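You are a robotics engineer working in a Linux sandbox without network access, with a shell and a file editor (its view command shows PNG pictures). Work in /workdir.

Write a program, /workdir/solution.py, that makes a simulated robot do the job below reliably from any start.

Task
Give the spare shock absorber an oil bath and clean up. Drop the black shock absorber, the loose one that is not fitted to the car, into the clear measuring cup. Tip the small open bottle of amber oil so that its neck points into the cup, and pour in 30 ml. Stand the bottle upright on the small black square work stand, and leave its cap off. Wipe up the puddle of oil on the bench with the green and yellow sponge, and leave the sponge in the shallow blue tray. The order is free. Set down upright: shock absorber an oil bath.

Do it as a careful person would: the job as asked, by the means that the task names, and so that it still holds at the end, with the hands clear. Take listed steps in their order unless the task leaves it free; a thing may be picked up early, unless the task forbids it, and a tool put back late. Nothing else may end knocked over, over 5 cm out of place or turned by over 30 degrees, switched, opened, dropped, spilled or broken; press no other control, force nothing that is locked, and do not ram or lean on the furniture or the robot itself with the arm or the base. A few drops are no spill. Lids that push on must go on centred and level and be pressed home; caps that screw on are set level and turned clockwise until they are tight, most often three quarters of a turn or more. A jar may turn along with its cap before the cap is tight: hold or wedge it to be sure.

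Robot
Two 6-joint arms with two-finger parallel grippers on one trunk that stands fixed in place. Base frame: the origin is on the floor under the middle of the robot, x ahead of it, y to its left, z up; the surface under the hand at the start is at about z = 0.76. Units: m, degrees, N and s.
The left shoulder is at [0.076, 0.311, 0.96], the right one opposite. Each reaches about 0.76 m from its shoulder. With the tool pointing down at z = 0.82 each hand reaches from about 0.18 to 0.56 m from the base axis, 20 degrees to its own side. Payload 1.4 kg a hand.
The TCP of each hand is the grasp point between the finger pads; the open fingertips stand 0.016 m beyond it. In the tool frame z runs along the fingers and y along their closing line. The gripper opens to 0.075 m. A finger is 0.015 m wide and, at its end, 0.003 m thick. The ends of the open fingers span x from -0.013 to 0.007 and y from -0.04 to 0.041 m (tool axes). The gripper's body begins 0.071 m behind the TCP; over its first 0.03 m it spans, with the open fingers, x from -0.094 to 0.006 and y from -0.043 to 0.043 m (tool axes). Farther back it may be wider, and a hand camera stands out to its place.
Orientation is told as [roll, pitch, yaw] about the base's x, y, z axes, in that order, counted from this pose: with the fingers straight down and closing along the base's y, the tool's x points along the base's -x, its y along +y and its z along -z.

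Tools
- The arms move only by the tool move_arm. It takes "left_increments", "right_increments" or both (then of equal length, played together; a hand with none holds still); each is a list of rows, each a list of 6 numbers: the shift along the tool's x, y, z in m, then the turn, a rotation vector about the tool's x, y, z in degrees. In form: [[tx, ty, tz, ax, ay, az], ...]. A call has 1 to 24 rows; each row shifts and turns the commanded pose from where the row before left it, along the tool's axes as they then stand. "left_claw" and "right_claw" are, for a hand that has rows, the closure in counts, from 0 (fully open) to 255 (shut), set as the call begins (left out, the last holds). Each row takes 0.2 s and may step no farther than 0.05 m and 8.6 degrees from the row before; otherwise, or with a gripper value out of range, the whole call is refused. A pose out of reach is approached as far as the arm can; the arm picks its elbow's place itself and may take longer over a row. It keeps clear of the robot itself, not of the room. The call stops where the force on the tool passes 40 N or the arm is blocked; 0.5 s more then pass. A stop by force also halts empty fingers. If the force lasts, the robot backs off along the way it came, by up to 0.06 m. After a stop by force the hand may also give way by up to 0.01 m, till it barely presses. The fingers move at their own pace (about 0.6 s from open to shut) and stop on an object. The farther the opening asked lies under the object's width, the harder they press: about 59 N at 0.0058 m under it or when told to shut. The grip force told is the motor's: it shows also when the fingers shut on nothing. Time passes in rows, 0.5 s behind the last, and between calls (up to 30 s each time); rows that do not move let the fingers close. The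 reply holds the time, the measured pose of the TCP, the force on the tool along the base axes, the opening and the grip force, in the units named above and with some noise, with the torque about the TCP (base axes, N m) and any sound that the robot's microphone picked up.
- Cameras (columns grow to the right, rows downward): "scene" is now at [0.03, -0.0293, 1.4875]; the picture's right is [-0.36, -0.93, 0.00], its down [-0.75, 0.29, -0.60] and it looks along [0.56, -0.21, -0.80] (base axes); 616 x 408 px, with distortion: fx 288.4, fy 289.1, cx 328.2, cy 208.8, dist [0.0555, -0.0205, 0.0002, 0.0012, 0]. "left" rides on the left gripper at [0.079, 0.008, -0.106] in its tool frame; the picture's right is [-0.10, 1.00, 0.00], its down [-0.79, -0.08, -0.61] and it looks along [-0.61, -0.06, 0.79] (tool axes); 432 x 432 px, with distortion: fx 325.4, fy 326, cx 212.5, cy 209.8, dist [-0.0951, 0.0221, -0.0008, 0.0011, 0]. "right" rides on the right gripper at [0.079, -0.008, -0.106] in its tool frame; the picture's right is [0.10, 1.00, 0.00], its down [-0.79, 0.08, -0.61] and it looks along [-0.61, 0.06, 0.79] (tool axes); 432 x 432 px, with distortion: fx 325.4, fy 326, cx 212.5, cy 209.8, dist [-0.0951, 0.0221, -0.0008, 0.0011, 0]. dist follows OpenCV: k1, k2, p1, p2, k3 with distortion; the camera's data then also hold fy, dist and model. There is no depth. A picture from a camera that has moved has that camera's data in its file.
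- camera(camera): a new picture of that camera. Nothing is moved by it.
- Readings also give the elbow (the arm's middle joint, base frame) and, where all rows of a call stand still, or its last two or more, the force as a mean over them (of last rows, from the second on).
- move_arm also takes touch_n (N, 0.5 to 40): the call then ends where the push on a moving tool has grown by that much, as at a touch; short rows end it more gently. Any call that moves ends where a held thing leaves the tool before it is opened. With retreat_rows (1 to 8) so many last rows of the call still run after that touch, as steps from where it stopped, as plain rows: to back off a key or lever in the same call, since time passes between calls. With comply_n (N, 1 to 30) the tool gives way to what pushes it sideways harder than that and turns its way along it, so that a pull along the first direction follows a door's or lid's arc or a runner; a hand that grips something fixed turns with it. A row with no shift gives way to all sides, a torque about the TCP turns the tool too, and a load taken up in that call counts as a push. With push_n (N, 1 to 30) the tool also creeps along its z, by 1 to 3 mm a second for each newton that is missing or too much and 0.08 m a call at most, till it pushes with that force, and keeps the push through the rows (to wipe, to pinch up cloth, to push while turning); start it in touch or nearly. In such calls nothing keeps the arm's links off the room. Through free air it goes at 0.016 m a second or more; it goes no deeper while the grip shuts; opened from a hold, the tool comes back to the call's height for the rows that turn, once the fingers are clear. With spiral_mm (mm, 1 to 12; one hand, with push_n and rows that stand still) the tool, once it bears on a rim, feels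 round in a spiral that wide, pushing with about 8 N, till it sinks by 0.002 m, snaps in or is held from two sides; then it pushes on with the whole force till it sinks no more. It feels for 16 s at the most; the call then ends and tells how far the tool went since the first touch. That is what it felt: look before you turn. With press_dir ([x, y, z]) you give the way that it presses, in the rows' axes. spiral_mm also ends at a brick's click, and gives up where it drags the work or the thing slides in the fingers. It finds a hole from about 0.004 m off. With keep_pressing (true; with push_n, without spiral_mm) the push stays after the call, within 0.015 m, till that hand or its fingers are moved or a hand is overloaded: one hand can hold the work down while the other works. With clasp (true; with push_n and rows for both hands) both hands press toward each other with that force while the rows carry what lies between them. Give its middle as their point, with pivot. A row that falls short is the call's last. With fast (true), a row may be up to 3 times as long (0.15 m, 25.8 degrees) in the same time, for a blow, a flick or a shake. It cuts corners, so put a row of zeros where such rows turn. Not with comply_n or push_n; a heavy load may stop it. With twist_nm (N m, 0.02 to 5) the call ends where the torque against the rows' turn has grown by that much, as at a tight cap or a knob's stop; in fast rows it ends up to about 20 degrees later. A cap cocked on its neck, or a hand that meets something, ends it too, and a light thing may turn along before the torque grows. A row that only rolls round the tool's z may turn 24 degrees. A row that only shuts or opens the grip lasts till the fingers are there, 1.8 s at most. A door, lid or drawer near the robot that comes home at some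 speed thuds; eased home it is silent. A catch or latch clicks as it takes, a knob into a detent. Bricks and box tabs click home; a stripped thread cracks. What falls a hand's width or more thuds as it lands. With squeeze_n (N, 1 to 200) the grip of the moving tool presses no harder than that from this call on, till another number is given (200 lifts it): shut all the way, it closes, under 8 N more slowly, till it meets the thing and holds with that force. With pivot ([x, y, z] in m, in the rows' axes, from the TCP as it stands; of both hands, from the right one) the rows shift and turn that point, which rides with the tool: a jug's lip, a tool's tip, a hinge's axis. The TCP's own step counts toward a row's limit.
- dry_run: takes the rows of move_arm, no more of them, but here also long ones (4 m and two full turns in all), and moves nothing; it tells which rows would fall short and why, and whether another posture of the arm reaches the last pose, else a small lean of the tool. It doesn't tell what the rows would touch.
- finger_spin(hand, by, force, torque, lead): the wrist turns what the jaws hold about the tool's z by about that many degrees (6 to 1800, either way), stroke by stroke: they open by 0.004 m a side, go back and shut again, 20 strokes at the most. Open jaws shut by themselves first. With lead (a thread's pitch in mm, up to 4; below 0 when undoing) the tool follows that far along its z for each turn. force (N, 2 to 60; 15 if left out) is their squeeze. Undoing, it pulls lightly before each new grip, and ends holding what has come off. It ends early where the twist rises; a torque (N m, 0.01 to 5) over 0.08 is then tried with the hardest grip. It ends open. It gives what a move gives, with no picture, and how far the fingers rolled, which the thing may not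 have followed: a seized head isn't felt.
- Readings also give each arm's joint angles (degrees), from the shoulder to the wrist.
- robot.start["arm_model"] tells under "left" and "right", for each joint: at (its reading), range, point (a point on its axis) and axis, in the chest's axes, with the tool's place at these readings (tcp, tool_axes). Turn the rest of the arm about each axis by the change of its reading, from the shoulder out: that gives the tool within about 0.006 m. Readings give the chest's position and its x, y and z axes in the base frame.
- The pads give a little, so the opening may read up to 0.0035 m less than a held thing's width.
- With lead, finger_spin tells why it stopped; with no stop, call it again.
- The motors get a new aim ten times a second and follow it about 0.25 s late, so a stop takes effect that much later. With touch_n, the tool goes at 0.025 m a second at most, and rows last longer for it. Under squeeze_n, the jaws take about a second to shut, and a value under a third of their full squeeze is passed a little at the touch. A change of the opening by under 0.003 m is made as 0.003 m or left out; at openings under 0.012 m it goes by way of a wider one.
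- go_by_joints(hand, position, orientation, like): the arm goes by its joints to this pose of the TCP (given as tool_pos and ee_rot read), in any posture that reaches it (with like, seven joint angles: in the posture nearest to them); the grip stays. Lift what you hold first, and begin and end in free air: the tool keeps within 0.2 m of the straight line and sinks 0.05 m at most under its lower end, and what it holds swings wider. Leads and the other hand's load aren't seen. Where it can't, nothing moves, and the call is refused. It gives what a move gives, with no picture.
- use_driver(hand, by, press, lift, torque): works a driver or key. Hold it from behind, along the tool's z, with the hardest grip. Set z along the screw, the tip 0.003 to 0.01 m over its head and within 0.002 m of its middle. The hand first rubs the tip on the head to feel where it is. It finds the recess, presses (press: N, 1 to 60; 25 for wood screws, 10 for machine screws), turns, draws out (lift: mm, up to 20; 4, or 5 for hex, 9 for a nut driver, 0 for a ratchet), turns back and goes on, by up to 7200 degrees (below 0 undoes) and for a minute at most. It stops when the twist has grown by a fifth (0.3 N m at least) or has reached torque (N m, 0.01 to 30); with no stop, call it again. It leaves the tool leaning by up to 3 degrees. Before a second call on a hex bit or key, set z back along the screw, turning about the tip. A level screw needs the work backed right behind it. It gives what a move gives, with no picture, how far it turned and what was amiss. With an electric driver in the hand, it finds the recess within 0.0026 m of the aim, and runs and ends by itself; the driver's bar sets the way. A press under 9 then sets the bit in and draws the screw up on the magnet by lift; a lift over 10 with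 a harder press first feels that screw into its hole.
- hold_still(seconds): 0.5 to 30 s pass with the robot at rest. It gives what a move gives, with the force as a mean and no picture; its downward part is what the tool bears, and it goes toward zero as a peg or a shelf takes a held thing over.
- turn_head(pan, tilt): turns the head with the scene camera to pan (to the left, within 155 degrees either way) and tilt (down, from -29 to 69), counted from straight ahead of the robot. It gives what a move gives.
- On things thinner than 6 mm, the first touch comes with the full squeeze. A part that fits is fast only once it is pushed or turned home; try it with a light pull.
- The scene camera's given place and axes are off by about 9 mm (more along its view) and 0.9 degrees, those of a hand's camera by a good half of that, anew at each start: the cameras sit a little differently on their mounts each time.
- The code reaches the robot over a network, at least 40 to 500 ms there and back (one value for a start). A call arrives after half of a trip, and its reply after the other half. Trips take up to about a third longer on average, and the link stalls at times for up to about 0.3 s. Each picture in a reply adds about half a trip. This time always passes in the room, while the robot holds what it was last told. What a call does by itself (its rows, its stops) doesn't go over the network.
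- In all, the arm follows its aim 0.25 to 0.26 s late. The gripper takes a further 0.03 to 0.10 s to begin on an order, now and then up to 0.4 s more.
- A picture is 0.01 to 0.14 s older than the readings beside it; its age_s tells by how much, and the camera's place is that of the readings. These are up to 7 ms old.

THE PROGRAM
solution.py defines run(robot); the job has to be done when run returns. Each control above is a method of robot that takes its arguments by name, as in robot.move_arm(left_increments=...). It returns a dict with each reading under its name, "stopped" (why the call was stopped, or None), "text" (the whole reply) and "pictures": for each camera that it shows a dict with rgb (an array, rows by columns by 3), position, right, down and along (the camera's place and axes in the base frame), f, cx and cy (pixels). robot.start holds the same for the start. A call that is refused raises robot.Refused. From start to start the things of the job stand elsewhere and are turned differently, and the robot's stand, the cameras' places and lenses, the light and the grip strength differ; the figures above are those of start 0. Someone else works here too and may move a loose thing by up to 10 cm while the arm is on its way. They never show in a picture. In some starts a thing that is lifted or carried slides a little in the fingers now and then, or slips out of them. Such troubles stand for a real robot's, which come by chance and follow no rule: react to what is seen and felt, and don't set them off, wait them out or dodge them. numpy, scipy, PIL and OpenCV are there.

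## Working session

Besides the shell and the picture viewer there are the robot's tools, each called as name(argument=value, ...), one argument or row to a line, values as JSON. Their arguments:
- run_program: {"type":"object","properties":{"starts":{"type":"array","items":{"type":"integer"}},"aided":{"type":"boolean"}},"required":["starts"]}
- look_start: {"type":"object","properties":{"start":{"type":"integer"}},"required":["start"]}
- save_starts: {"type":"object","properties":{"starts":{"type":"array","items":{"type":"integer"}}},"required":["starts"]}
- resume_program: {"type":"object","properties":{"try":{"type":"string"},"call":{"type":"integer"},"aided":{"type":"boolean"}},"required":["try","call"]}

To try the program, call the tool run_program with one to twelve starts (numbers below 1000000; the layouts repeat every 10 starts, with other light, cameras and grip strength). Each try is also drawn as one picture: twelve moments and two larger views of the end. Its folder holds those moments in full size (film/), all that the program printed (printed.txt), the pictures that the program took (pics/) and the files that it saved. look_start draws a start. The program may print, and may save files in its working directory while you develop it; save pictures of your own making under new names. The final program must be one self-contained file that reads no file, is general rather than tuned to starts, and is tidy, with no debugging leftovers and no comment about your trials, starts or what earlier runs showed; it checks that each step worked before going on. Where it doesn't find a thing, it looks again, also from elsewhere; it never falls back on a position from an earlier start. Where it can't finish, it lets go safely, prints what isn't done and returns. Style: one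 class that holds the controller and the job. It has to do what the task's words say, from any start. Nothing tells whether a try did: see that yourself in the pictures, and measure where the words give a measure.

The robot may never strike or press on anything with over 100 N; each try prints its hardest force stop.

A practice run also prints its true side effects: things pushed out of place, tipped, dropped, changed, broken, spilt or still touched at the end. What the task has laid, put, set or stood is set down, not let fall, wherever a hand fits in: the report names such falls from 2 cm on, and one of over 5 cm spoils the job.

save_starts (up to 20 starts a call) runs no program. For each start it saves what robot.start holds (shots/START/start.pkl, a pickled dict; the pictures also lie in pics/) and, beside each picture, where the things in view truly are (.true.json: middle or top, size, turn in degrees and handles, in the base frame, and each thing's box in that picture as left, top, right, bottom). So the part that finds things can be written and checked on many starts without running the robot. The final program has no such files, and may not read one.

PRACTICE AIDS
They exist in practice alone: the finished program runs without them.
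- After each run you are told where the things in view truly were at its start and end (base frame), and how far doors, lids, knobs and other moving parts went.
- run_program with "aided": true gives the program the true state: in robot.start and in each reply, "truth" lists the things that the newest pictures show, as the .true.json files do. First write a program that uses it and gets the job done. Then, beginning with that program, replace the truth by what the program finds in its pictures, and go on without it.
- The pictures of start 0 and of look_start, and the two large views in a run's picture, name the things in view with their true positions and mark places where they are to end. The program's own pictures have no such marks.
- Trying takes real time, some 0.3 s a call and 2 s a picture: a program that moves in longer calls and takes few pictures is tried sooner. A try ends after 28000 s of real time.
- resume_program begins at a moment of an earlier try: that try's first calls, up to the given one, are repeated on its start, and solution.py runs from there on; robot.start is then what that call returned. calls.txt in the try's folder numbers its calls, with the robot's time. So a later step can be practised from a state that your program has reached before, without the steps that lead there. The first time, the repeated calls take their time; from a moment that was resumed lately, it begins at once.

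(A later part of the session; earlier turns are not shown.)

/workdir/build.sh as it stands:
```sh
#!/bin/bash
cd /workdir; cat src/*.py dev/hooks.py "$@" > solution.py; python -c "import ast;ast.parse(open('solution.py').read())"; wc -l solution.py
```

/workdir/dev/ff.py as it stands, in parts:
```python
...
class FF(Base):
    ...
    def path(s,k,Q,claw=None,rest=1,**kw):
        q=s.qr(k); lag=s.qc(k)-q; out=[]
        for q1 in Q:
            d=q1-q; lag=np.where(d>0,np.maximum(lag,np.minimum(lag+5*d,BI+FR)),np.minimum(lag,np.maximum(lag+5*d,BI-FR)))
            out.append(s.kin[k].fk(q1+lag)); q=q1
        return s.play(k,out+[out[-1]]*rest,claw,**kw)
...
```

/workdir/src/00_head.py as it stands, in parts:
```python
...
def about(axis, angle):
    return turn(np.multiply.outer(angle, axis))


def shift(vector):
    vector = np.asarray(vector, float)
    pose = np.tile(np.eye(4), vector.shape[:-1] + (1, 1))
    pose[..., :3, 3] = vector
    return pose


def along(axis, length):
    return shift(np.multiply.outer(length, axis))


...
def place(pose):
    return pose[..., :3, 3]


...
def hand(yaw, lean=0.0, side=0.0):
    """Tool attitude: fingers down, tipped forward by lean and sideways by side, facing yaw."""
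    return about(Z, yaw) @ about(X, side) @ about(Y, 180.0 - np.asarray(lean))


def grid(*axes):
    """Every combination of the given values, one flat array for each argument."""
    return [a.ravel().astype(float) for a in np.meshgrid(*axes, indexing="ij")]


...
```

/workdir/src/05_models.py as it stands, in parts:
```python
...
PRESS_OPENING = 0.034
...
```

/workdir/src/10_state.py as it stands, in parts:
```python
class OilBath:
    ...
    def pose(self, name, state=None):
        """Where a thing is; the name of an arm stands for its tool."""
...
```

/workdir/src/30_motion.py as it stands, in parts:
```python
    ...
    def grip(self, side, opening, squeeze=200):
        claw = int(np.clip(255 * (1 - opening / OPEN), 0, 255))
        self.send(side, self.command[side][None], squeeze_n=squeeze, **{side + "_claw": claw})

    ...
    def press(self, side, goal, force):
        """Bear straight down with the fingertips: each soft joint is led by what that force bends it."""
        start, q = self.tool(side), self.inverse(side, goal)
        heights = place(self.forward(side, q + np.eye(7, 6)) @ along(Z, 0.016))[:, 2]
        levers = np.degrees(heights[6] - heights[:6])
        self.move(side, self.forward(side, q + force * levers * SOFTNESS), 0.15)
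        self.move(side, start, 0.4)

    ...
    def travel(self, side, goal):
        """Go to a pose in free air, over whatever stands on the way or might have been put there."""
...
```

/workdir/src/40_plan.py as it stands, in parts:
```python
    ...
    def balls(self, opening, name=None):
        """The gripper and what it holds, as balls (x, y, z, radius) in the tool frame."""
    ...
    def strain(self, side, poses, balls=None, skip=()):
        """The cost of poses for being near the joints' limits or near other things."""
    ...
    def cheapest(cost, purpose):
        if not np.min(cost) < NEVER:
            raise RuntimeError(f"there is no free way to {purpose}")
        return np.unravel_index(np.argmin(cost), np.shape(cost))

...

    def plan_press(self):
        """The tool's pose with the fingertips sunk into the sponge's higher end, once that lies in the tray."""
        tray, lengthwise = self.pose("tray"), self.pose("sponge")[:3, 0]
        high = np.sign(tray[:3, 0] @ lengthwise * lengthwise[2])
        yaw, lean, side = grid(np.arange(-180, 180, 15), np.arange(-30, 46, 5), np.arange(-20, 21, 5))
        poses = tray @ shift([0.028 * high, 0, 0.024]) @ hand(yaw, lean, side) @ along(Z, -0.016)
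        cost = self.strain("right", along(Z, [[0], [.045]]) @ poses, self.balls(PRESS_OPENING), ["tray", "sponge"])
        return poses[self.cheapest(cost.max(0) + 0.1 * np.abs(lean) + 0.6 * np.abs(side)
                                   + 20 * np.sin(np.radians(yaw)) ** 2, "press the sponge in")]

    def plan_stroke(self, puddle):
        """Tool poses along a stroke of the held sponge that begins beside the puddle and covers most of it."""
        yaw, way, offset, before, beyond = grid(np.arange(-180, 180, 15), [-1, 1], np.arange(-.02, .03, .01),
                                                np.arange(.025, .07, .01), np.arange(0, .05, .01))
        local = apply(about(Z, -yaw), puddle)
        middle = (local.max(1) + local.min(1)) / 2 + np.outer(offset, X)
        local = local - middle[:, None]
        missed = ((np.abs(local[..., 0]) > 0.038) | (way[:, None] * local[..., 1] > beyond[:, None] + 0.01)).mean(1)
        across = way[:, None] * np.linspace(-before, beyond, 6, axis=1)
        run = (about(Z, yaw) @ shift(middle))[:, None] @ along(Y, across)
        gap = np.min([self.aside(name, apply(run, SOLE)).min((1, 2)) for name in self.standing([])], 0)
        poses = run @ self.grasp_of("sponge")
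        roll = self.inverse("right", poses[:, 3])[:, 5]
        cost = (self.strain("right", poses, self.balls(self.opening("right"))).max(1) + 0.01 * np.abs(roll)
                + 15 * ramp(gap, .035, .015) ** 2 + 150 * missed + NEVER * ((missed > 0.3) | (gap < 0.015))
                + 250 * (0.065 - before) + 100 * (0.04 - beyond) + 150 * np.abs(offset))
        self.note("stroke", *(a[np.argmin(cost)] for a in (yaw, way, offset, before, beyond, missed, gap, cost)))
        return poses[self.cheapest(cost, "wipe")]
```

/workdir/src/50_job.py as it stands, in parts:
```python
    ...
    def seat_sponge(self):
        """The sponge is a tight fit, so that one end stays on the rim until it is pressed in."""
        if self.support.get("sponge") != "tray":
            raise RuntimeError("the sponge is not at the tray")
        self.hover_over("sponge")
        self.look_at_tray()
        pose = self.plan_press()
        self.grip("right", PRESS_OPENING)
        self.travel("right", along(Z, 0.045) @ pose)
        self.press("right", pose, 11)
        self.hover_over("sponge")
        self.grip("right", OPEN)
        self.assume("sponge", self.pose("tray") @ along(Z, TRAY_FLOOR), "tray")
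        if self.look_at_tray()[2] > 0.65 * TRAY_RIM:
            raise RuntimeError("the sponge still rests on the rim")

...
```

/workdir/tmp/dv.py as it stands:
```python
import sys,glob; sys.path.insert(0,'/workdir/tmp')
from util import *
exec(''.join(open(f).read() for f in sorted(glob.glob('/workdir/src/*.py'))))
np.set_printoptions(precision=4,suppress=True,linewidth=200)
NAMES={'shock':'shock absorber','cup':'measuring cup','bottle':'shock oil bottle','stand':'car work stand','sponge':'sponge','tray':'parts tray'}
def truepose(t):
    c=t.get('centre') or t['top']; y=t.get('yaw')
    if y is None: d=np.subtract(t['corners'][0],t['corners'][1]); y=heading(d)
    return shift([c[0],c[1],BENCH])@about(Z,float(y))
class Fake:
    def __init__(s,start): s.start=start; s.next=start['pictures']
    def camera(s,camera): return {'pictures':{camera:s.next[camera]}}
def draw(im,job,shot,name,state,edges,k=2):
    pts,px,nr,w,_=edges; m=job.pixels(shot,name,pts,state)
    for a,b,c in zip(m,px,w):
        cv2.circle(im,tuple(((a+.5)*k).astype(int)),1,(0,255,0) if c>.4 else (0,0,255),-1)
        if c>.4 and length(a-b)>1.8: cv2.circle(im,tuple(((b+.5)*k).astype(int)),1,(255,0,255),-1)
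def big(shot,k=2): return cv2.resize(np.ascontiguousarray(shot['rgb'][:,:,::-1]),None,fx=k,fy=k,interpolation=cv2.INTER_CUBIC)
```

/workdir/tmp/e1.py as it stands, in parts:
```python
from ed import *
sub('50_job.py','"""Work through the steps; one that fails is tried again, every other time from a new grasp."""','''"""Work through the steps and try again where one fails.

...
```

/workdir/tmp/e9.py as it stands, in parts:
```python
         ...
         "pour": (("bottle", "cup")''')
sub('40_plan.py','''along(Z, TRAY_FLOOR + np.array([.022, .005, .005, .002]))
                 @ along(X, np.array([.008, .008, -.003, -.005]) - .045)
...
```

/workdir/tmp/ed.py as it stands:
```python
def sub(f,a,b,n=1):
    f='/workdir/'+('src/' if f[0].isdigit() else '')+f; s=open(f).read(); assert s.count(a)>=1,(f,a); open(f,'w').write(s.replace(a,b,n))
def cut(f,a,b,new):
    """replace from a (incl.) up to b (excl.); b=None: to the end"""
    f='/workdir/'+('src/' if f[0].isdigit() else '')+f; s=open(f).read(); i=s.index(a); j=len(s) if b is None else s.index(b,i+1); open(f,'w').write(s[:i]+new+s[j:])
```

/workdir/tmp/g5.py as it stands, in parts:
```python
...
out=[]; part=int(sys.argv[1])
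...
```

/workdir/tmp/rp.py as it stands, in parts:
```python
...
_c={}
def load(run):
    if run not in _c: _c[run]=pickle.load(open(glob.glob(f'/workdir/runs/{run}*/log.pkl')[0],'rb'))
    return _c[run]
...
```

```bash
cd /workdir && sed -n '/== seat_sponge/,$p' runs/025_start135/out.txt | grep -E "== seat|lying|right t|sponge ok|tray (ok|NO)" | grep -B1 -A4 -E "== seat|lying" | cut -c1-150 | tail -32; cd tmp; cat > s1.py <<'E'
from rp import *
L=load(sys.argv[1]); t0,t1=map(float,sys.argv[2:4])
for e in L['log']:
    if e[0]=='sent' and t0<e[3]['t']<t1 and e[1]=='right':
        r=e[3]; T=e[5]; print(r['t'],r['right_tool_pos'],r['right_ee_rot'],r['right_contact_force'],'cmd',np.round(place(e[2][-1]),3),'sp',T['sponge'].get('centre'),T['sponge'].get('tilt'),'tray',T['parts tray'].get('centre'),T['parts tray'].get('yaw'))
E
python s1.py 025_start135 72 112;  python rp.py 025_start135:13,15,16 sponge,tray 1.4
```

```text
#15 right t=98.0
     sponge ok q0.99 s0.03 u0.10 e(-6 -3 -2)
     tray ok q0.77 s0.17 u0.23 e(-6 -2 0) y1
  lying [-0.0061 -0.0007  0.0098] [-0.9402 11.775 ]
#16 right t=111.5
     sponge ok q0.99 s1.67 u1.34 e(-5 -4 -2)
     tray ok q0.80 s0.28 u4.77 e(-7 -4 0) y-1
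  lying [-0.0084 -0.0013  0.01  ] [  1.1933 -12.3869]
#22 right t=147.8
#23 right t=151.8
#25 right t=154.5
#27 right t=157.3
--
#37 right t=171.2
== seat_sponge 247.8
#49 right t=252.3
     sponge ok q0.98 s0.01 u0.04 e(-6 -1 -2)
     tray ok q0.78 s0.13 u0.29 e(-7 -1 0) y-0
  lying [-0.0075 -0.0008  0.0101] [  1.671  -11.9744]
#50 right t=266.4
     sponge ok q0.98 s1.85 u1.49 e(-5 -3 -1)
     tray ok q0.83 s0.32 u3.38 e(-6 -3 0) y-0
  lying [-0.0108 -0.0016  0.0104] [  1.0177 -12.5461]
== seat_sponge 273.9
#52 right t=278.2
     sponge ok q0.98 s0.01 u0.05 e(-8 -2 -3)
     tray ok q0.78 s0.07 u0.20 e(-8 -2 0) y0
  lying [-0.0104 -0.0016  0.01  ] [  0.7238 -12.2991]
#53 right t=292.6
     sponge ok q0.98 s1.93 u1.55 e(-7 -4 -2)
     tray ok q0.82 s0.20 u3.16 e(-8 -4 0) y-0
  lying [-0.014  -0.0026  0.0103] [  0.1821 -12.5952]
73.1 [0.6208, -0.1371, 0.8378] [-20.5, -52.8, -2.9] [0.3, 0.6, 0.9] cmd [ 0.62 -0.14  0.83] sp [0.633, -0.146, 0.819] None tray [0.632, -0.148, 0.77] 164.0
75.1 [0.6204, -0.1349, 0.8189] [-21.2, -53.1, -2.0] [-5.9, -3.9, 1.5] cmd [ 0.619 -0.136  0.813] sp [0.634, -0.147, 0.801] None tray [0.632, -0.148, 0.77] 164.0
78.0 [0.612, -0.1333, 0.8119] [-5.1, -54.4, -12.9] [1.5, 0.7, -1.9] cmd [ 0.614 -0.133  0.819] sp [0.625, -0.141, 0.79] None tray [0.624, -0.143, 0.77] 164.0
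81.2 [0.623, -0.1375, 0.8081] [2.2, -42.4, -17.2] [-6.6, -2.3, 1.5] cmd [ 0.621 -0.14   0.8  ] sp [0.633, -0.142, 0.788] None tray [0.629, -0.143, 0.77] 162.0
82.3 [0.6233, -0.1373, 0.8082] [2.2, -42.5, -17.2] [0.3, 0.5, 1.3] cmd [ 0.621 -0.14   0.8  ] sp [0.633, -0.142, 0.788] None tray [0.629, -0.143, 0.77] 162.0
83.8 [0.6235, -0.1373, 0.831] [2.5, -42.4, -17.4] [0.2, 0.8, -2.0] cmd [ 0.626 -0.138  0.843] sp [0.633, -0.142, 0.788] None tray [0.629, -0.143, 0.77] 162.0
86.1 [0.5713, -0.1198, 0.8915] [2.4, -42.1, -17.3] [5.6, 2.5, -0.6] cmd [ 0.57  -0.122  0.897] sp [0.633, -0.142, 0.788] None tray [0.629, -0.143, 0.77] 162.0
88.3 [0.5721, -0.1201, 0.9547] [3.0, -42.4, -17.9] [-0.5, -0.5, -1.8] cmd [ 0.572 -0.121  0.963] sp [0.633, -0.142, 0.788] None tray [0.629, -0.143, 0.77] 162.0
92.4 [0.2602, -0.5034, 1.0348] [-1.6, -12.9, 0.0] [1.5, -0.9, -0.1] cmd [ 0.257 -0.503  1.036] sp [0.633, -0.142, 0.788] None tray [0.629, -0.143, 0.77] 162.0
98.0 [0.5889, -0.1516, 0.9149] [1.0, -28.6, 14.9] [6.1, 1.5, 1.6] cmd [ 0.587 -0.153  0.91 ] sp [0.633, -0.142, 0.788] None tray [0.629, -0.143, 0.77] 162.0
99.5 [0.5888, -0.1514, 0.9144] [1.1, -28.6, 14.8] [1.5, 0.6, 1.7] cmd [ 0.587 -0.153  0.91 ] sp [0.633, -0.142, 0.788] None tray [0.629, -0.143, 0.77] 162.0
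101.8 [0.6478, -0.1436, 0.8504] [3.3, -41.5, -18.9] [-1.4, 0.1, 1.0] cmd [ 0.647 -0.145  0.84 ] sp [0.633, -0.142, 0.788] None tray [0.629, -0.143, 0.77] 162.0
106.0 [0.6565, -0.1458, 0.8077] [4.1, -43.8, -19.8] [-6.3, -2.6, 9.0] cmd [ 0.629 -0.152  0.759] sp [0.646, -0.141, 0.782] None tray [0.636, -0.142, 0.77] 161.0
108.1 [0.6446, -0.1418, 0.8432] [2.8, -40.8, -18.4] [-0.9, -0.8, -1.2] cmd [ 0.647 -0.139  0.859] sp [0.644, -0.139, 0.788] None tray [0.64, -0.139, 0.77] 160.0
110.4 [0.5885, -0.1514, 0.9188] [1.6, -29.1, 14.9] [8.6, 2.5, 0.6] cmd [ 0.588 -0.155  0.928] sp [0.644, -0.139, 0.788] None tray [0.64, -0.139, 0.77] 160.0
111.5 [0.5875, -0.1515, 0.9209] [1.8, -29.0, 14.9] [2.7, 0.7, -0.5] cmd [ 0.588 -0.155  0.928] sp [0.644, -0.139, 0.788] None tray [0.64, -0.139, 0.77] 160.0
025_start135 13 sponge True [0.98 1.22]
025_start135 13 tray True [0.72 0.45]
025_start135 15 sponge True [0.99 0.03]
025_start135 15 tray True [0.77 0.17]
025_start135 16 sponge True [0.99 1.67]
025_start135 16 tray True [0.8  0.28]
```

View /workdir/tmp/a.png

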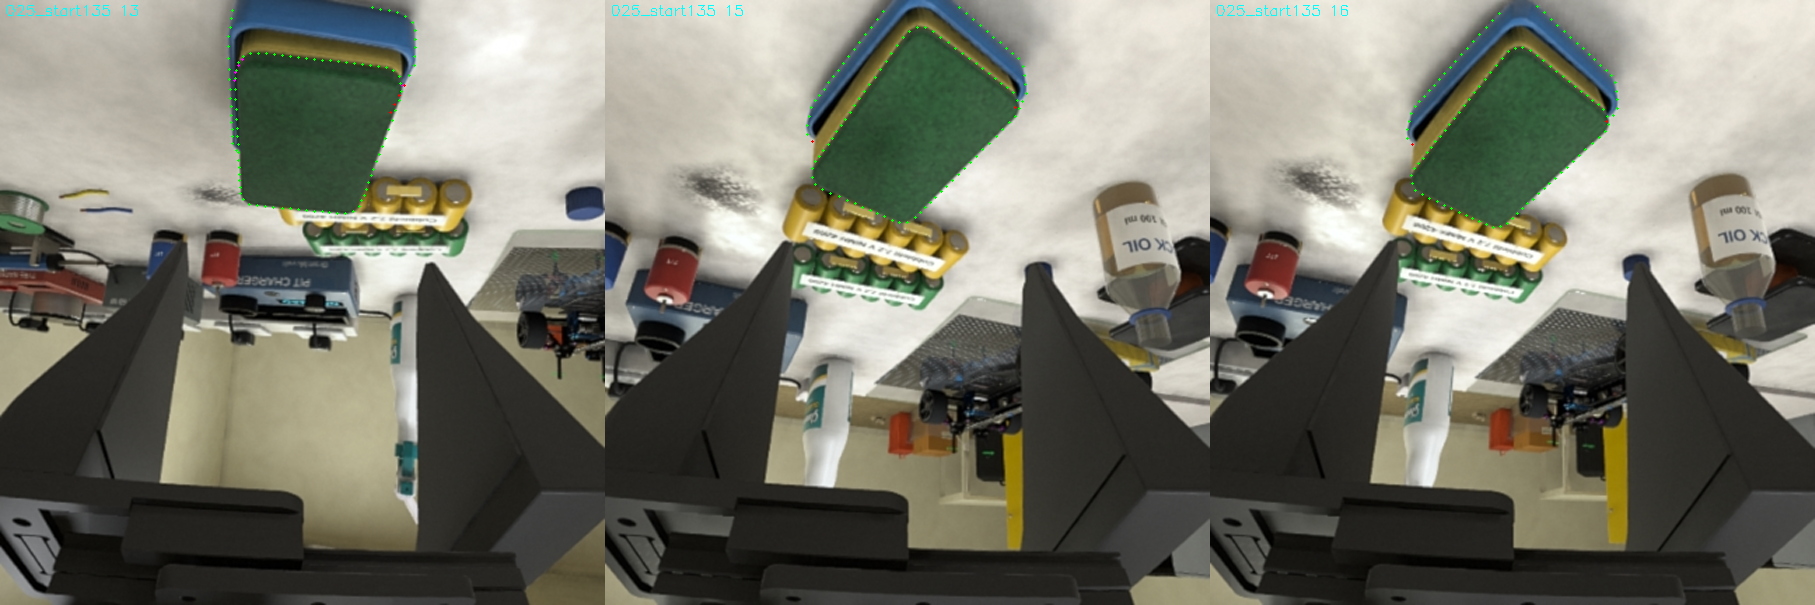

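```bash
cd /workdir/tmp && cat > s2.py <<'E'
import rp
from rp import *
import os,re
for d in sorted(sum([glob.glob(f'/workdir/runs/{p}_start*') for p in sys.argv[1:]],[])):
    run=os.path.basename(d); rp._c.clear(); L=load(run); txt=open(d+'/out.txt').read()
    S=[e for e in L['log'] if e[0]=='sent' and e[1]=='right']
    for t in map(float,re.findall(r'== seat_sponge ([\d.]+)',txt)):
        E=[e for e in S if t<e[3]['t']<t+19]
        k=int(np.argmin([place(e[2][-1])[2] for e in E])); a,b,c=E[k-1],E[k],E[k+1]
        def tip(e):
            r,p,y=e[3]['right_ee_rot']; T=shift(e[3]['right_tool_pos'])@about(Z,y)@about(Y,p)@hand(0,0,r); return place(T@along(Z,.016)),T
        def rel(e):
            s,tr=e[5]['sponge'],e[5]['parts tray']; return place(about(Z,-float(tr['yaw']))@shift(np.subtract(s['centre'],tr['centre'])))*1000,np.array(tr['centre']),s['centre'][2]
        R=about(Z,float(a[5]['parts tray']['yaw']))[:3,:3]; sg=np.sign(rel(a)[0][0]); u=R[:,0]*sg; v=R[:,1]
        d=(tip(b)[0]-tip(a)[0])*1000; z=tip(a)[1][:3,2]; F=np.array(b[3]['right_contact_force'])
        print(run[:3],run[9:].rjust(3),'over %.0f %3.0f'%(rel(a)[0][0]*sg,rel(a)[0][1]),'lean u%3.0f v%3.0f'%(np.degrees(np.arcsin(z@u)),np.degrees(np.arcsin(z@v))),'tip du%3.0f dv%3.0f dz%3.0f'%(d@u,d@v,d[2]),'F u%3.0f z%3.0f'%(F@u,F[2]),'in: over %2.0f z%.3f'%(rel(b)[0][0]*sg,rel(b)[2]),'after: %2.0f z%.3f tray du%3.0f'%(rel(c)[0][0]*sg,rel(c)[2],(rel(c)[1]-rel(a)[1])@u*1000))
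E
python s2.py 020 021 024 025
```

```text
020  70 over 0   0 lean u  0 v  1 tip du  0 dv  3 dz-45 F u  0 z  9 in: over  0 z0.780 after: -0 z0.780 tray du  0
020  71 over 1   2 lean u 40 v  9 tip du  5 dv  1 dz-45 F u -2 z 10 in: over  4 z0.779 after:  0 z0.780 tray du  0
020  72 over 0   1 lean u -7 v  3 tip du  1 dv -3 dz-45 F u  0 z  9 in: over -2 z0.779 after: -0 z0.780 tray du  3
020  73 over 3  -0 lean u 21 v -3 tip du -3 dv -0 dz-45 F u -7 z  8 in: over  3 z0.781 after:  0 z0.781 tray du  2
020  74 over 0  -2 lean u-18 v-10 tip du -1 dv  2 dz-44 F u  0 z  8 in: over -1 z0.779 after:  1 z0.780 tray du -4
020  75 over 3  -1 lean u 42 v -2 tip du  4 dv  1 dz-47 F u -6 z  8 in: over  6 z0.781 after:  0 z0.787 tray du 11
020  75 over 0  -2 lean u 42 v -2 tip du  2 dv  3 dz-47 F u -4 z  7 in: over  3 z0.779 after: -1 z0.780 tray du  3
020  76 over 0  -1 lean u 42 v  1 tip du  3 dv -2 dz-44 F u -2 z  8 in: over  4 z0.779 after:  1 z0.780 tray du  4
020  77 over 0   1 lean u 11 v -2 tip du  3 dv -3 dz-41 F u -2 z  7 in: over  1 z0.780 after:  0 z0.780 tray du -1
020  78 over 1   0 lean u 11 v  1 tip du -4 dv -1 dz-46 F u  1 z  7 in: over -0 z0.779 after: -0 z0.781 tray du -2
020  79 over 1  -2 lean u 25 v  0 tip du  4 dv  2 dz-43 F u -2 z  9 in: over  2 z0.779 after: -0 z0.780 tray du  1
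020  84 over 1  -0 lean u-18 v-10 tip du -4 dv  1 dz-43 F u  0 z  8 in: over -1 z0.779 after: -1 z0.780 tray du -4
020  85 over 1  -2 lean u 42 v -2 tip du  2 dv -2 dz-47 F u -3 z  9 in: over  4 z0.780 after: -1 z0.780 tray du  3
021  73 over 3  -0 lean u 22 v -3 tip du -4 dv -1 dz-45 F u  0 z  8 in: over  3 z0.781 after: -0 z0.787 tray du  5
021  73 over 0   0 lean u  0 v -4 tip du  0 dv  0 dz-44 F u  0 z  8 in: over -0 z0.779 after:  0 z0.780 tray du  0
021  80 over 0  -1 lean u 28 v  0 tip du  1 dv  5 dz-48 F u -1 z  9 in: over  3 z0.779 after: -1 z0.780 tray du -1
021  81 over 1   2 lean u 39 v 10 tip du  1 dv  1 dz-42 F u  1 z  8 in: over  3 z0.779 after: -0 z0.780 tray du -1
021  82 over 0   1 lean u -7 v  3 tip du -1 dv -3 dz-46 F u -0 z  7 in: over -2 z0.779 after: -0 z0.780 tray du  1
021  83 over 1   0 lean u 22 v -3 tip du -1 dv -0 dz-45 F u -1 z  7 in: over  2 z0.779 after: -0 z0.780 tray du  2
021  83 over 0   1 lean u-12 v -4 tip du  8 dv  0 dz-48 F u  5 z  9 in: over -1 z0.779 after:  0 z0.780 tray du  0
021  83 over 0   0 lean u  0 v -4 tip du  0 dv  0 dz-46 F u  0 z  8 in: over  0 z0.779 after:  0 z0.780 tray du  0
021  86 over 0  -1 lean u 42 v  1 tip du  7 dv -3 dz-40 F u -5 z  8 in: over  5 z0.781 after: -0 z0.780 tray du  4
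021  87 over 0   1 lean u 11 v -2 tip du -0 dv -2 dz-42 F u -1 z  8 in: over  1 z0.779 after: -0 z0.780 tray du -1
021  88 over 1   0 lean u 12 v  1 tip du -7 dv -2 dz-49 F u -4 z  7 in: over -0 z0.779 after: -0 z0.781 tray du -2
021  89 over 0  -1 lean u 20 v  0 tip du  3 dv  3 dz-45 F u -2 z  8 in: over  2 z0.779 after:  1 z0.780 tray du -1
021  93 over 2  -1 lean u 23 v -3 tip du -4 dv -2 dz-48 F u -8 z  9 in: over  2 z0.779 after:  0 z0.780 tray du  1
021  94 over 1  -1 lean u-18 v-10 tip du -1 dv  4 dz-47 F u  0 z  8 in: over -1 z0.779 after:  0 z0.780 tray du -4
021  95 over 2  -2 lean u 41 v -2 tip du  5 dv -4 dz-40 F u -5 z  9 in: over  6 z0.781 after:  0 z0.780 tray du  4
024 102 over 0   3 lean u-12 v  4 tip du  1 dv -1 dz-46 F u  4 z  7 in: over -1 z0.779 after: -0 z0.780 tray du  2
024 111 over 1   2 lean u 40 v 10 tip du  1 dv  0 dz-46 F u  0 z  8 in: over  2 z0.779 after:  0 z0.781 tray du -1
024 112 over 0   1 lean u-13 v  3 tip du  2 dv  1 dz-43 F u -3 z  8 in: over -0 z0.779 after: -0 z0.781 tray du  3
024 113 over 2   0 lean u 22 v -4 tip du -3 dv -1 dz-48 F u -6 z  8 in: over  3 z0.780 after: -0 z0.781 tray du  1
024 114 over 0  -2 lean u -2 v-11 tip du  2 dv  2 dz-46 F u  0 z  9 in: over -0 z0.779 after:  0 z0.780 tray du -3
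024 122 over 1   1 lean u-12 v  4 tip du  2 dv -2 dz-48 F u -2 z  9 in: over -1 z0.779 after:  0 z0.781 tray du  2
025 130 over 0   0 lean u  0 v  1 tip du  0 dv -1 dz-39 F u  0 z  8 in: over  0 z0.779 after: -0 z0.780 tray du  0
025 131 over 1   1 lean u 40 v  9 tip du  5 dv  1 dz-43 F u -2 z  8 in: over  3 z0.779 after:  0 z0.780 tray du  1
025 132 over 0   1 lean u-12 v  4 tip du -1 dv -1 dz-40 F u  1 z  9 in: over -1 z0.779 after:  0 z0.780 tray du  2
025 133 over 2  -1 lean u 21 v -3 tip du -4 dv  0 dz-46 F u -5 z  7 in: over  3 z0.781 after: -0 z0.781 tray du  1
025 134 over 1  -1 lean u-18 v-10 tip du -2 dv  3 dz-45 F u  1 z  9 in: over -1 z0.779 after:  0 z0.780 tray du -2
025 135 over 3  -2 lean u 41 v -3 tip du  9 dv -1 dz-42 F u -5 z  9 in: over  9 z0.782 after:  4 z0.788 tray du  9
025 135 over 4  -1 lean u 47 v -2 tip du  7 dv -1 dz-37 F u -4 z  8 in: over 10 z0.783 after:  7 z0.788 tray du  6
025 135 over 7  -2 lean u 47 v -3 tip du  6 dv  1 dz-44 F u -4 z  9 in: over 13 z0.783 after: 10 z0.788 tray du  8
025 136 over 0   0 lean u  0 v  1 tip du  0 dv -2 dz-42 F u  0 z  8 in: over  0 z0.780 after:  0 z0.781 tray du  0
025 137 over 0   0 lean u  0 v -2 tip du  0 dv -3 dz-42 F u  0 z  8 in: over -0 z0.779 after:  0 z0.780 tray du  0
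025 138 over 2   1 lean u 11 v  1 tip du -4 dv  1 dz-46 F u -2 z  8 in: over  1 z0.779 after:  1 z0.781 tray du -2
025 139 over 1  -2 lean u 20 v  0 tip du  1 dv  3 dz-43 F u  0 z  8 in: over  2 z0.779 after: -0 z0.780 tray du  1
```

```bash
cd /workdir/tmp && python - <<'E'
from ed import *
cut('40_plan.py','    def plan_press(self):','    def plan_stroke(','''    def plan_press(self):
        """Tool poses that touch the sponge's higher end and sink into it, drawing it off the tray's rim."""
        tray, lengthwise = self.pose("tray"), self.pose("sponge")[:3, 0]
        high = np.sign(tray[:3, 0] @ lengthwise * lengthwise[2])
        yaw, lean, side = grid(np.arange(-180, 180, 15), np.arange(-30, 51, 5), np.arange(-20, 21, 5))
        tips = tray @ shift([(0.031 * high, 0, 0.052), (0.021 * high, 0, 0.024)])
        poses = tips @ hand(yaw, lean, side)[:, None] @ along(Z, -0.016)
        cost = self.strain("right", poses, self.balls(PRESS_OPENING), ["tray", "sponge"]).max(1)
        return poses[self.cheapest(cost + 0.1 * np.abs(lean) + 0.6 * np.abs(side)
                                   + 20 * np.sin(np.radians(yaw)) ** 2, "press the sponge in")]

''')
sub('50_job.py','''        pose = self.plan_press()
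        self.grip("right", PRESS_OPENING)
        self.travel("right", along(Z, 0.045) @ pose)
        self.press("right", pose, 11)
''','''        touching, sunk = self.plan_press()
        self.grip("right", PRESS_OPENING)
        self.travel("right", touching)
        self.press("right", sunk, 11)
''')
E
cd .. && ./build.sh
```

```text
1484 solution.py
```

run_program(
  starts=[135,145,75,73,143,146,141,144],
  aided=true,
)

```text
start 135: the program ran to its end; ended at 272 s after 147 calls; force stops 0; side effects: none; picture: runs/026_start135/film.png
truly, at the start (base frame, m): shock absorber middle [0.473, 0.273, 0.768], turned -126.0 degrees; measuring cup middle [0.614, 0.314, 0.79], turned 127.0 degrees; shock oil bottle middle [0.655, 0.027, 0.814], turned -92.0 degrees; car work stand top [0.72, 0.15, 0.81], turned 180.0 degrees; sponge middle [0.547, -0.027, 0.776]; parts tray middle [0.632, -0.148, 0.77], turned 164.0 degrees; motor wire middle [0.751, -0.362, 0.762], turned -80.0 degrees; solder reel middle [0.765, -0.456, 0.772], turned -90.0 degrees; motor wire middle [0.786, -0.362, 0.762], turned -90.0 degrees; battery pack middle [0.755, -0.12, 0.771], turned -94.0 degrees
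truly, at the end (base frame, m): shock absorber middle [0.618, 0.308, 0.791], turned -67.0 degrees; measuring cup middle [0.614, 0.315, 0.79], turned 127.0 degrees; shock oil bottle middle [0.718, 0.148, 0.864], turned -80.0 degrees; car work stand top [0.72, 0.15, 0.81], turned 180.0 degrees; sponge middle [0.637, -0.139, 0.781]; parts tray middle [0.636, -0.141, 0.77], turned 163.0 degrees
truly, parts that move: front left car wheel turns from 0 (shut) to 360 (open) degrees: -0 at the start, -0 to -0 on the way, -0 at the end; front suspension arm turns from 0 (shut) to 6 (open) degrees: -0 at the start, -0 to -0 on the way, -0 at the end; front suspension arm turns from 0 (shut) to 6 (open) degrees: -0 at the start, -0 to -0 on the way, -0 at the end; front right car wheel turns from 0 (shut) to 360 (open) degrees: -0 at the start, -0 to -0 on the way, -0 at the end; right steering hub turns from -18 (shut) to 18 (open) degrees: -0 at the start, -0 to -0 on the way, -0 at the end; kitchen scale tare button slides from 0 (shut) to 2 (open) mm: -0 at the start, -0 to -0 on the way, -0 at the end; left steering hub turns from -18 (shut) to 18 (open) degrees: -0 at the start, -0 to -0 on the way, -0 at the end; charger mode dial turns from 0 (shut) to 120 (open) degrees: 0 at the start, 0 to 0 on the way, 0 at the end
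bathe_shock: the shock slipped from the fingers
The cup was last measured at 29.3 ml of oil.

start 145: the program ran to its end; ended at 270 s after 154 calls; force stops 0; side effects: none; picture: runs/026_start145/film.png
truly, at the start (base frame, m): shock absorber middle [0.473, 0.273, 0.768], turned -126.0 degrees; measuring cup middle [0.614, 0.314, 0.79], turned 127.0 degrees; shock oil bottle middle [0.655, 0.027, 0.814], turned -92.0 degrees; car work stand top [0.72, 0.15, 0.81], turned 180.0 degrees; sponge middle [0.547, -0.027, 0.776]; parts tray middle [0.632, -0.148, 0.77], turned 164.0 degrees; solder reel middle [0.765, -0.456, 0.772], turned -90.0 degrees; battery pack middle [0.755, -0.12, 0.771], turned -94.0 degrees
truly, at the end (base frame, m): shock absorber middle [0.615, 0.322, 0.792], turned -92.0 degrees; measuring cup middle [0.614, 0.314, 0.79], turned 127.0 degrees; shock oil bottle middle [0.716, 0.152, 0.864], turned -80.0 degrees; car work stand top [0.72, 0.15, 0.81], turned 180.0 degrees; sponge middle [0.635, -0.137, 0.78]; parts tray middle [0.634, -0.139, 0.77], turned 162.0 degrees
truly, parts that move: front left car wheel turns from 0 (shut) to 360 (open) degrees: -0 at the start, -0 to -0 on the way, -0 at the end; front suspension arm turns from 0 (shut) to 6 (open) degrees: -0 at the start, -0 to -0 on the way, -0 at the end; front suspension arm turns from 0 (shut) to 6 (open) degrees: -0 at the start, -0 to -0 on the way, -0 at the end; front right car wheel turns from 0 (shut) to 360 (open) degrees: -0 at the start, -0 to -0 on the way, -0 at the end; right steering hub turns from -18 (shut) to 18 (open) degrees: -0 at the start, -0 to -0 on the way, -0 at the end; kitchen scale tare button slides from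 0 (shut) to 2 (open) mm: -0 at the start, -0 to -0 on the way, -0 at the end; charger mode dial turns from 0 (shut) to 120 (open) degrees: 0 at the start, 0 to 0 on the way, 0 at the end; front suspension arm turns from 0 (shut) to 6 (open) degrees: -0 at the start, -0 to -0 on the way, -0 at the end
bathe_shock: the shock is not where it was expected
The cup was last measured at 30.1 ml of oil.

start 75: the program ran to its end; ended at 290 s after 158 calls; force stops 0; side effects: none; picture: runs/026_start75/film.png
truly, at the start (base frame, m): shock absorber middle [0.473, 0.273, 0.768], turned -126.0 degrees; measuring cup middle [0.614, 0.314, 0.79], turned 127.0 degrees; shock oil bottle middle [0.655, 0.027, 0.814], turned -92.0 degrees; car work stand top [0.72, 0.15, 0.81], turned 180.0 degrees; sponge middle [0.547, -0.027, 0.776]; parts tray middle [0.632, -0.148, 0.77], turned 164.0 degrees; motor wire middle [0.751, -0.362, 0.762], turned -80.0 degrees; solder reel middle [0.765, -0.456, 0.772], turned -90.0 degrees; motor wire middle [0.786, -0.362, 0.762], turned -90.0 degrees; battery pack middle [0.755, -0.12, 0.771], turned -94.0 degrees
truly, at the end (base frame, m): shock absorber middle [0.617, 0.304, 0.793], turned -115.0 degrees; measuring cup middle [0.614, 0.314, 0.79], turned 127.0 degrees; shock oil bottle middle [0.72, 0.149, 0.864], turned -85.0 degrees; car work stand top [0.72, 0.15, 0.81], turned -180.0 degrees; sponge middle [0.631, -0.14, 0.78]; parts tray middle [0.63, -0.141, 0.77], turned 162.0 degrees
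truly, parts that move: front left car wheel turns from 0 (shut) to 360 (open) degrees: -0 at the start, -0 to -0 on the way, -0 at the end; front suspension arm turns from 0 (shut) to 6 (open) degrees: -0 at the start, -0 to -0 on the way, -0 at the end; front suspension arm turns from 0 (shut) to 6 (open) degrees: -0 at the start, -0 to -0 on the way, -0 at the end; right steering hub turns from -18 (shut) to 18 (open) degrees: -0 at the start, -0 to -0 on the way, -0 at the end; front right car wheel turns from 0 (shut) to 360 (open) degrees: -0 at the start, -0 to -0 on the way, -0 at the end; kitchen scale tare button slides from 0 (shut) to 2 (open) mm: -0 at the start, -0 to -0 on the way, -0 at the end; left steering hub turns from -18 (shut) to 18 (open) degrees: -0 at the start, -0 to -0 on the way, -0 at the end; charger mode dial turns from 0 (shut) to 120 (open) degrees: 0 at the start, 0 to 0 on the way, 0 at the end
bathe_shock: the shock slipped from the fingers
The cup was last measured at 29.4 ml of oil.

start 73: the program ran to its end; ended at 262 s after 152 calls; force stops 0; side effects: none; picture: runs/026_start73/film.png
truly, at the start (base frame, m): shock absorber middle [0.381, 0.145, 0.768], turned 108.0 degrees; measuring cup middle [0.497, 0.216, 0.79], turned -168.0 degrees; shock oil bottle middle [0.521, 0.111, 0.814], turned -24.0 degrees; car work stand top [0.62, 0.1, 0.81], turned 180.0 degrees; sponge middle [0.428, -0.181, 0.776]; parts tray middle [0.555, -0.15, 0.77], turned -167.0 degrees; battery pack middle [0.655, -0.17, 0.771], turned -94.0 degrees; motor wire middle [0.686, -0.412, 0.762], turned -90.0 degrees; solder reel middle [0.665, -0.506, 0.772], turned -90.0 degrees; electric motor middle [0.755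, -0.32, 0.787], turned -90.0 degrees; battery pack middle [0.725, -0.16, 0.771], turned -87.0 degrees; electric motor middle [0.755, -0.38, 0.787], turned -90.0 degrees; oil bottle cap middle [0.66, -0.02, 0.768], turned -90.0 degrees; car work stand middle [0.62, 0.1, 0.785], turned -90.0 degrees; charger mode dial middle [0.831, -0.235, 0.81], turned to 0.0 degrees (shut 0.0, open 120.0)
truly, at the end (base frame, m): shock absorber middle [0.442, 0.209, 0.768], turned 99.0 degrees; measuring cup middle [0.497, 0.216, 0.79], turned -168.0 degrees; shock oil bottle middle [0.615, 0.099, 0.864], turned -63.0 degrees; car work stand top [0.62, 0.1, 0.81], turned 180.0 degrees; sponge middle [0.549, -0.149, 0.78]; parts tray middle [0.549, -0.149, 0.77], turned -168.0 degrees
truly, parts that move: charger mode dial turns from 0 (shut) to 120 (open) degrees: 0 at the start, 0 to 0 on the way, 0 at the end; front left car wheel turns from 0 (shut) to 360 (open) degrees: -0 at the start, -0 to -0 on the way, -0 at the end; front suspension arm turns from 0 (shut) to 6 (open) degrees: -0 at the start, -0 to -0 on the way, -0 at the end; left steering hub turns from -18 (shut) to 18 (open) degrees: -0 at the start, -0 to -0 on the way, -0 at the end; front suspension arm turns from 0 (shut) to 6 (open) degrees: -0 at the start, -0 to -0 on the way, -0 at the end; right steering hub turns from -18 (shut) to 18 (open) degrees: -0 at the start, -0 to -0 on the way, -0 at the end; front right car wheel turns from 0 (shut) to 360 (open) degrees: -0 at the start, -0 to -0 on the way, -0 at the end; charger start key slides from 0 (shut) to 2 (open) mm: -0 at the start, -0 to -0 on the way, -0 at the end
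pour: the bottle slipped from the fingers
bathe_shock: the shock is not where it was expected
bathe_shock: there is no free way to take the shock
bathe_shock: there is no free way to take the shock
bathe_shock: there is no free way to take the shock
bathe_shock: there is no free way to take the shock
bathe_shock: there is no free way to take the shock
The cup was last measured at 29.2 ml of oil.
Not done: the shock absorber is not in the cup.

start 143: the program ran to its end; ended at 282 s after 156 calls; force stops 0; side effects: none; picture: runs/026_start143/film.png
truly, at the start (base frame, m): shock absorber middle [0.381, 0.145, 0.768], turned 108.0 degrees; measuring cup middle [0.497, 0.216, 0.79], turned -168.0 degrees; shock oil bottle middle [0.521, 0.111, 0.814], turned -24.0 degrees; car work stand top [0.62, 0.1, 0.81], turned 180.0 degrees; sponge middle [0.428, -0.181, 0.776]; parts tray middle [0.555, -0.15, 0.77], turned -167.0 degrees; battery pack middle [0.655, -0.17, 0.771], turned -94.0 degrees; solder reel middle [0.665, -0.506, 0.772], turned -90.0 degrees; electric motor middle [0.755, -0.32, 0.787], turned -90.0 degrees; battery pack middle [0.725, -0.16, 0.771], turned -87.0 degrees; electric motor middle [0.755, -0.38, 0.787], turned -90.0 degrees; oil bottle cap middle [0.66, -0.02, 0.768], turned -90.0 degrees; car work stand middle [0.62, 0.1, 0.785], turned -90.0 degrees; charger mode dial middle [0.831, -0.235, 0.81], turned to 0.0 degrees (shut 0.0, open 120.0)
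truly, at the end (base frame, m): shock absorber middle [0.495, 0.209, 0.788], turned 92.0 degrees; measuring cup middle [0.496, 0.211, 0.79], turned -168.0 degrees; shock oil bottle middle [0.617, 0.104, 0.864], turned -64.0 degrees; car work stand top [0.62, 0.1, 0.81], turned -180.0 degrees; sponge middle [0.549, -0.149, 0.781]; parts tray middle [0.549, -0.148, 0.77], turned -169.0 degrees
truly, parts that move: charger mode dial turns from 0 (shut) to 120 (open) degrees: 0 at the start, 0 to 0 on the way, 0 at the end; front left car wheel turns from 0 (shut) to 360 (open) degrees: -0 at the start, -0 to -0 on the way, -0 at the end; front suspension arm turns from 0 (shut) to 6 (open) degrees: -0 at the start, -0 to -0 on the way, -0 at the end; left steering hub turns from -18 (shut) to 18 (open) degrees: -0 at the start, -0 to -0 on the way, -0 at the end; front suspension arm turns from 0 (shut) to 6 (open) degrees: -0 at the start, -0 to -0 on the way, -0 at the end; right steering hub turns from -18 (shut) to 18 (open) degrees: -0 at the start, -0 to -0 on the way, -0 at the end; front right car wheel turns from 0 (shut) to 360 (open) degrees: -0 at the start, -0 to -0 on the way, -0 at the end; charger start key slides from 0 (shut) to 2 (open) mm: -0 at the start, -0 to -0 on the way, -0 at the end
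bathe_shock: the shock is not where it was expected
The cup was last measured at 30.7 ml of oil.

start 146: the program ran to its end; ended at 250 s after 151 calls; force stops 0; side effects: none; picture: runs/026_start146/film.png
truly, at the start (base frame, m): shock absorber middle [0.466, 0.08, 0.768], turned -9.0 degrees; measuring cup middle [0.569, 0.163, 0.79], turned 62.0 degrees; shock oil bottle middle [0.652, -0.041, 0.814], turned 143.0 degrees; car work stand top [0.72, 0.05, 0.81], turned 180.0 degrees; sponge middle [0.482, -0.202, 0.776]; parts tray middle [0.653, -0.199, 0.77], turned 38.0 degrees; battery pack middle [0.755, -0.22, 0.771], turned -94.0 degrees; oil bottle cap middle [0.76, -0.07, 0.768], turned -90.0 degrees
truly, at the end (base frame, m): shock absorber middle [0.578, 0.155, 0.793], turned -27.0 degrees; measuring cup middle [0.569, 0.163, 0.79], turned 62.0 degrees; shock oil bottle middle [0.716, 0.052, 0.864], turned -179.0 degrees; car work stand top [0.72, 0.05, 0.81], turned 180.0 degrees; sponge middle [0.651, -0.205, 0.78]; parts tray middle [0.65, -0.204, 0.77], turned 40.0 degrees
truly, parts that move: front left car wheel turns from 0 (shut) to 360 (open) degrees: -0 at the start, -0 to -0 on the way, -0 at the end; front suspension arm turns from 0 (shut) to 6 (open) degrees: -0 at the start, -0 to -0 on the way, -0 at the end; front suspension arm turns from 0 (shut) to 6 (open) degrees: -0 at the start, -0 to -0 on the way, -0 at the end; right steering hub turns from -18 (shut) to 18 (open) degrees: -0 at the start, -0 to -0 on the way, -0 at the end; front right car wheel turns from 0 (shut) to 360 (open) degrees: -0 at the start, -0 to -0 on the way, -0 at the end; left steering hub turns from -18 (shut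) to 18 (open) degrees: -0 at the start, -0 to -0 on the way, -0 at the end; charger mode dial turns from 0 (shut) to 120 (open) degrees: 0 at the start, 0 to 0 on the way, 0 at the end; motor shaft turns from 0 (shut) to 360 (open) degrees: 0 at the start, 0 to 0 on the way, 0 at the end
The cup was last measured at 29.2 ml of oil.

start 141: the program ran to its end; ended at 247 s after 143 calls; force stops 0; side effects: none; picture: runs/026_start141/film.png
truly, at the start (base frame, m): shock absorber middle [0.545, 0.268, 0.768], turned -149.0 degrees; measuring cup middle [0.442, 0.188, 0.79], turned 85.0 degrees; shock oil bottle middle [0.62, 0.008, 0.814], turned 174.0 degrees; car work stand top [0.67, 0.15, 0.81], turned -180.0 degrees; sponge middle [0.434, -0.069, 0.776]; parts tray middle [0.593, -0.101, 0.77], turned -51.0 degrees; motor wire middle [0.701, -0.362, 0.762], turned -80.0 degrees; motor wire middle [0.736, -0.362, 0.762], turned -90.0 degrees; solder reel middle [0.715, -0.456, 0.772], turned -90.0 degrees; battery pack middle [0.705, -0.12, 0.771], turned -94.0 degrees; electric motor middle [0.805, -0.33, 0.787], turned -90.0 degrees; electric motor middle [0.805, -0.27, 0.787], turned -90.0 degrees; battery pack middle [0.775, -0.11, 0.771], turned -87.0 degrees
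truly, at the end (base frame, m): shock absorber middle [0.445, 0.189, 0.788], turned 159.0 degrees; measuring cup middle [0.442, 0.188, 0.79], turned 85.0 degrees; shock oil bottle middle [0.672, 0.146, 0.864], turned -174.0 degrees; car work stand top [0.67, 0.15, 0.81], turned 180.0 degrees; sponge middle [0.584, -0.096, 0.781]; parts tray middle [0.583, -0.098, 0.77], turned -51.0 degrees
truly, parts that move: front left car wheel turns from 0 (shut) to 360 (open) degrees: -0 at the start, -0 to -0 on the way, -0 at the end; front suspension arm turns from 0 (shut) to 6 (open) degrees: -0 at the start, -0 to -0 on the way, -0 at the end; front suspension arm turns from 0 (shut) to 6 (open) degrees: -0 at the start, -0 to -0 on the way, -0 at the end; front right car wheel turns from 0 (shut) to 360 (open) degrees: -0 at the start, -0 to -0 on the way, -0 at the end; right steering hub turns from -18 (shut) to 18 (open) degrees: -0 at the start, -0 to -0 on the way, -0 at the end; left steering hub turns from -18 (shut) to 18 (open) degrees: -0 at the start, -0 to -0 on the way, -0 at the end; charger mode dial turns from 0 (shut) to 120 (open) degrees: 0 at the start, 0 to 0 on the way, 0 at the end; front suspension arm turns from 0 (shut) to 6 (open) degrees: -0 at the start, -0 to -0 on the way, -0 at the end
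The cup was last measured at 30.5 ml of oil.

start 144: the program ran to its end; ended at 231 s after 136 calls; force stops 0; side effects: none; picture: runs/026_start144/film.png
truly, at the start (base frame, m): shock absorber middle [0.467, 0.166, 0.768], turned 20.0 degrees; measuring cup middle [0.585, 0.138, 0.79], turned -154.0 degrees; shock oil bottle middle [0.64, -0.057, 0.814], turned -15.0 degrees; car work stand top [0.72, 0.05, 0.81], turned 180.0 degrees; sponge middle [0.466, -0.14, 0.776]; parts tray middle [0.621, -0.187, 0.77], turned 110.0 degrees
truly, at the end (base frame, m): shock absorber middle [0.588, 0.134, 0.788], turned -40.0 degrees; measuring cup middle [0.586, 0.135, 0.79], turned -154.0 degrees; shock oil bottle middle [0.71, 0.052, 0.864], turned 15.0 degrees; car work stand top [0.72, 0.05, 0.81], turned 180.0 degrees; sponge middle [0.619, -0.197, 0.78]; parts tray middle [0.618, -0.197, 0.77], turned 109.0 degrees
truly, parts that move: front left car wheel turns from 0 (shut) to 360 (open) degrees: -0 at the start, -0 to -0 on the way, -0 at the end; front suspension arm turns from 0 (shut) to 6 (open) degrees: -0 at the start, -0 to -0 on the way, -0 at the end; front suspension arm turns from 0 (shut) to 6 (open) degrees: -0 at the start, -0 to -0 on the way, -0 at the end; front right car wheel turns from 0 (shut) to 360 (open) degrees: -0 at the start, -0 to -0 on the way, -0 at the end; right steering hub turns from -18 (shut) to 18 (open) degrees: -0 at the start, -0 to -0 on the way, -0 at the end; left steering hub turns from -18 (shut) to 18 (open) degrees: -0 at the start, -0 to -0 on the way, -0 at the end; charger mode dial turns from 0 (shut) to 120 (open) degrees: 0 at the start, 0 to 0 on the way, 0 at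 the end; motor shaft turns from 0 (shut) to 360 (open) degrees: 0 at the start, 0 to 0 on the way, 0 at the end
The cup was last measured at 30.0 ml of oil.
```

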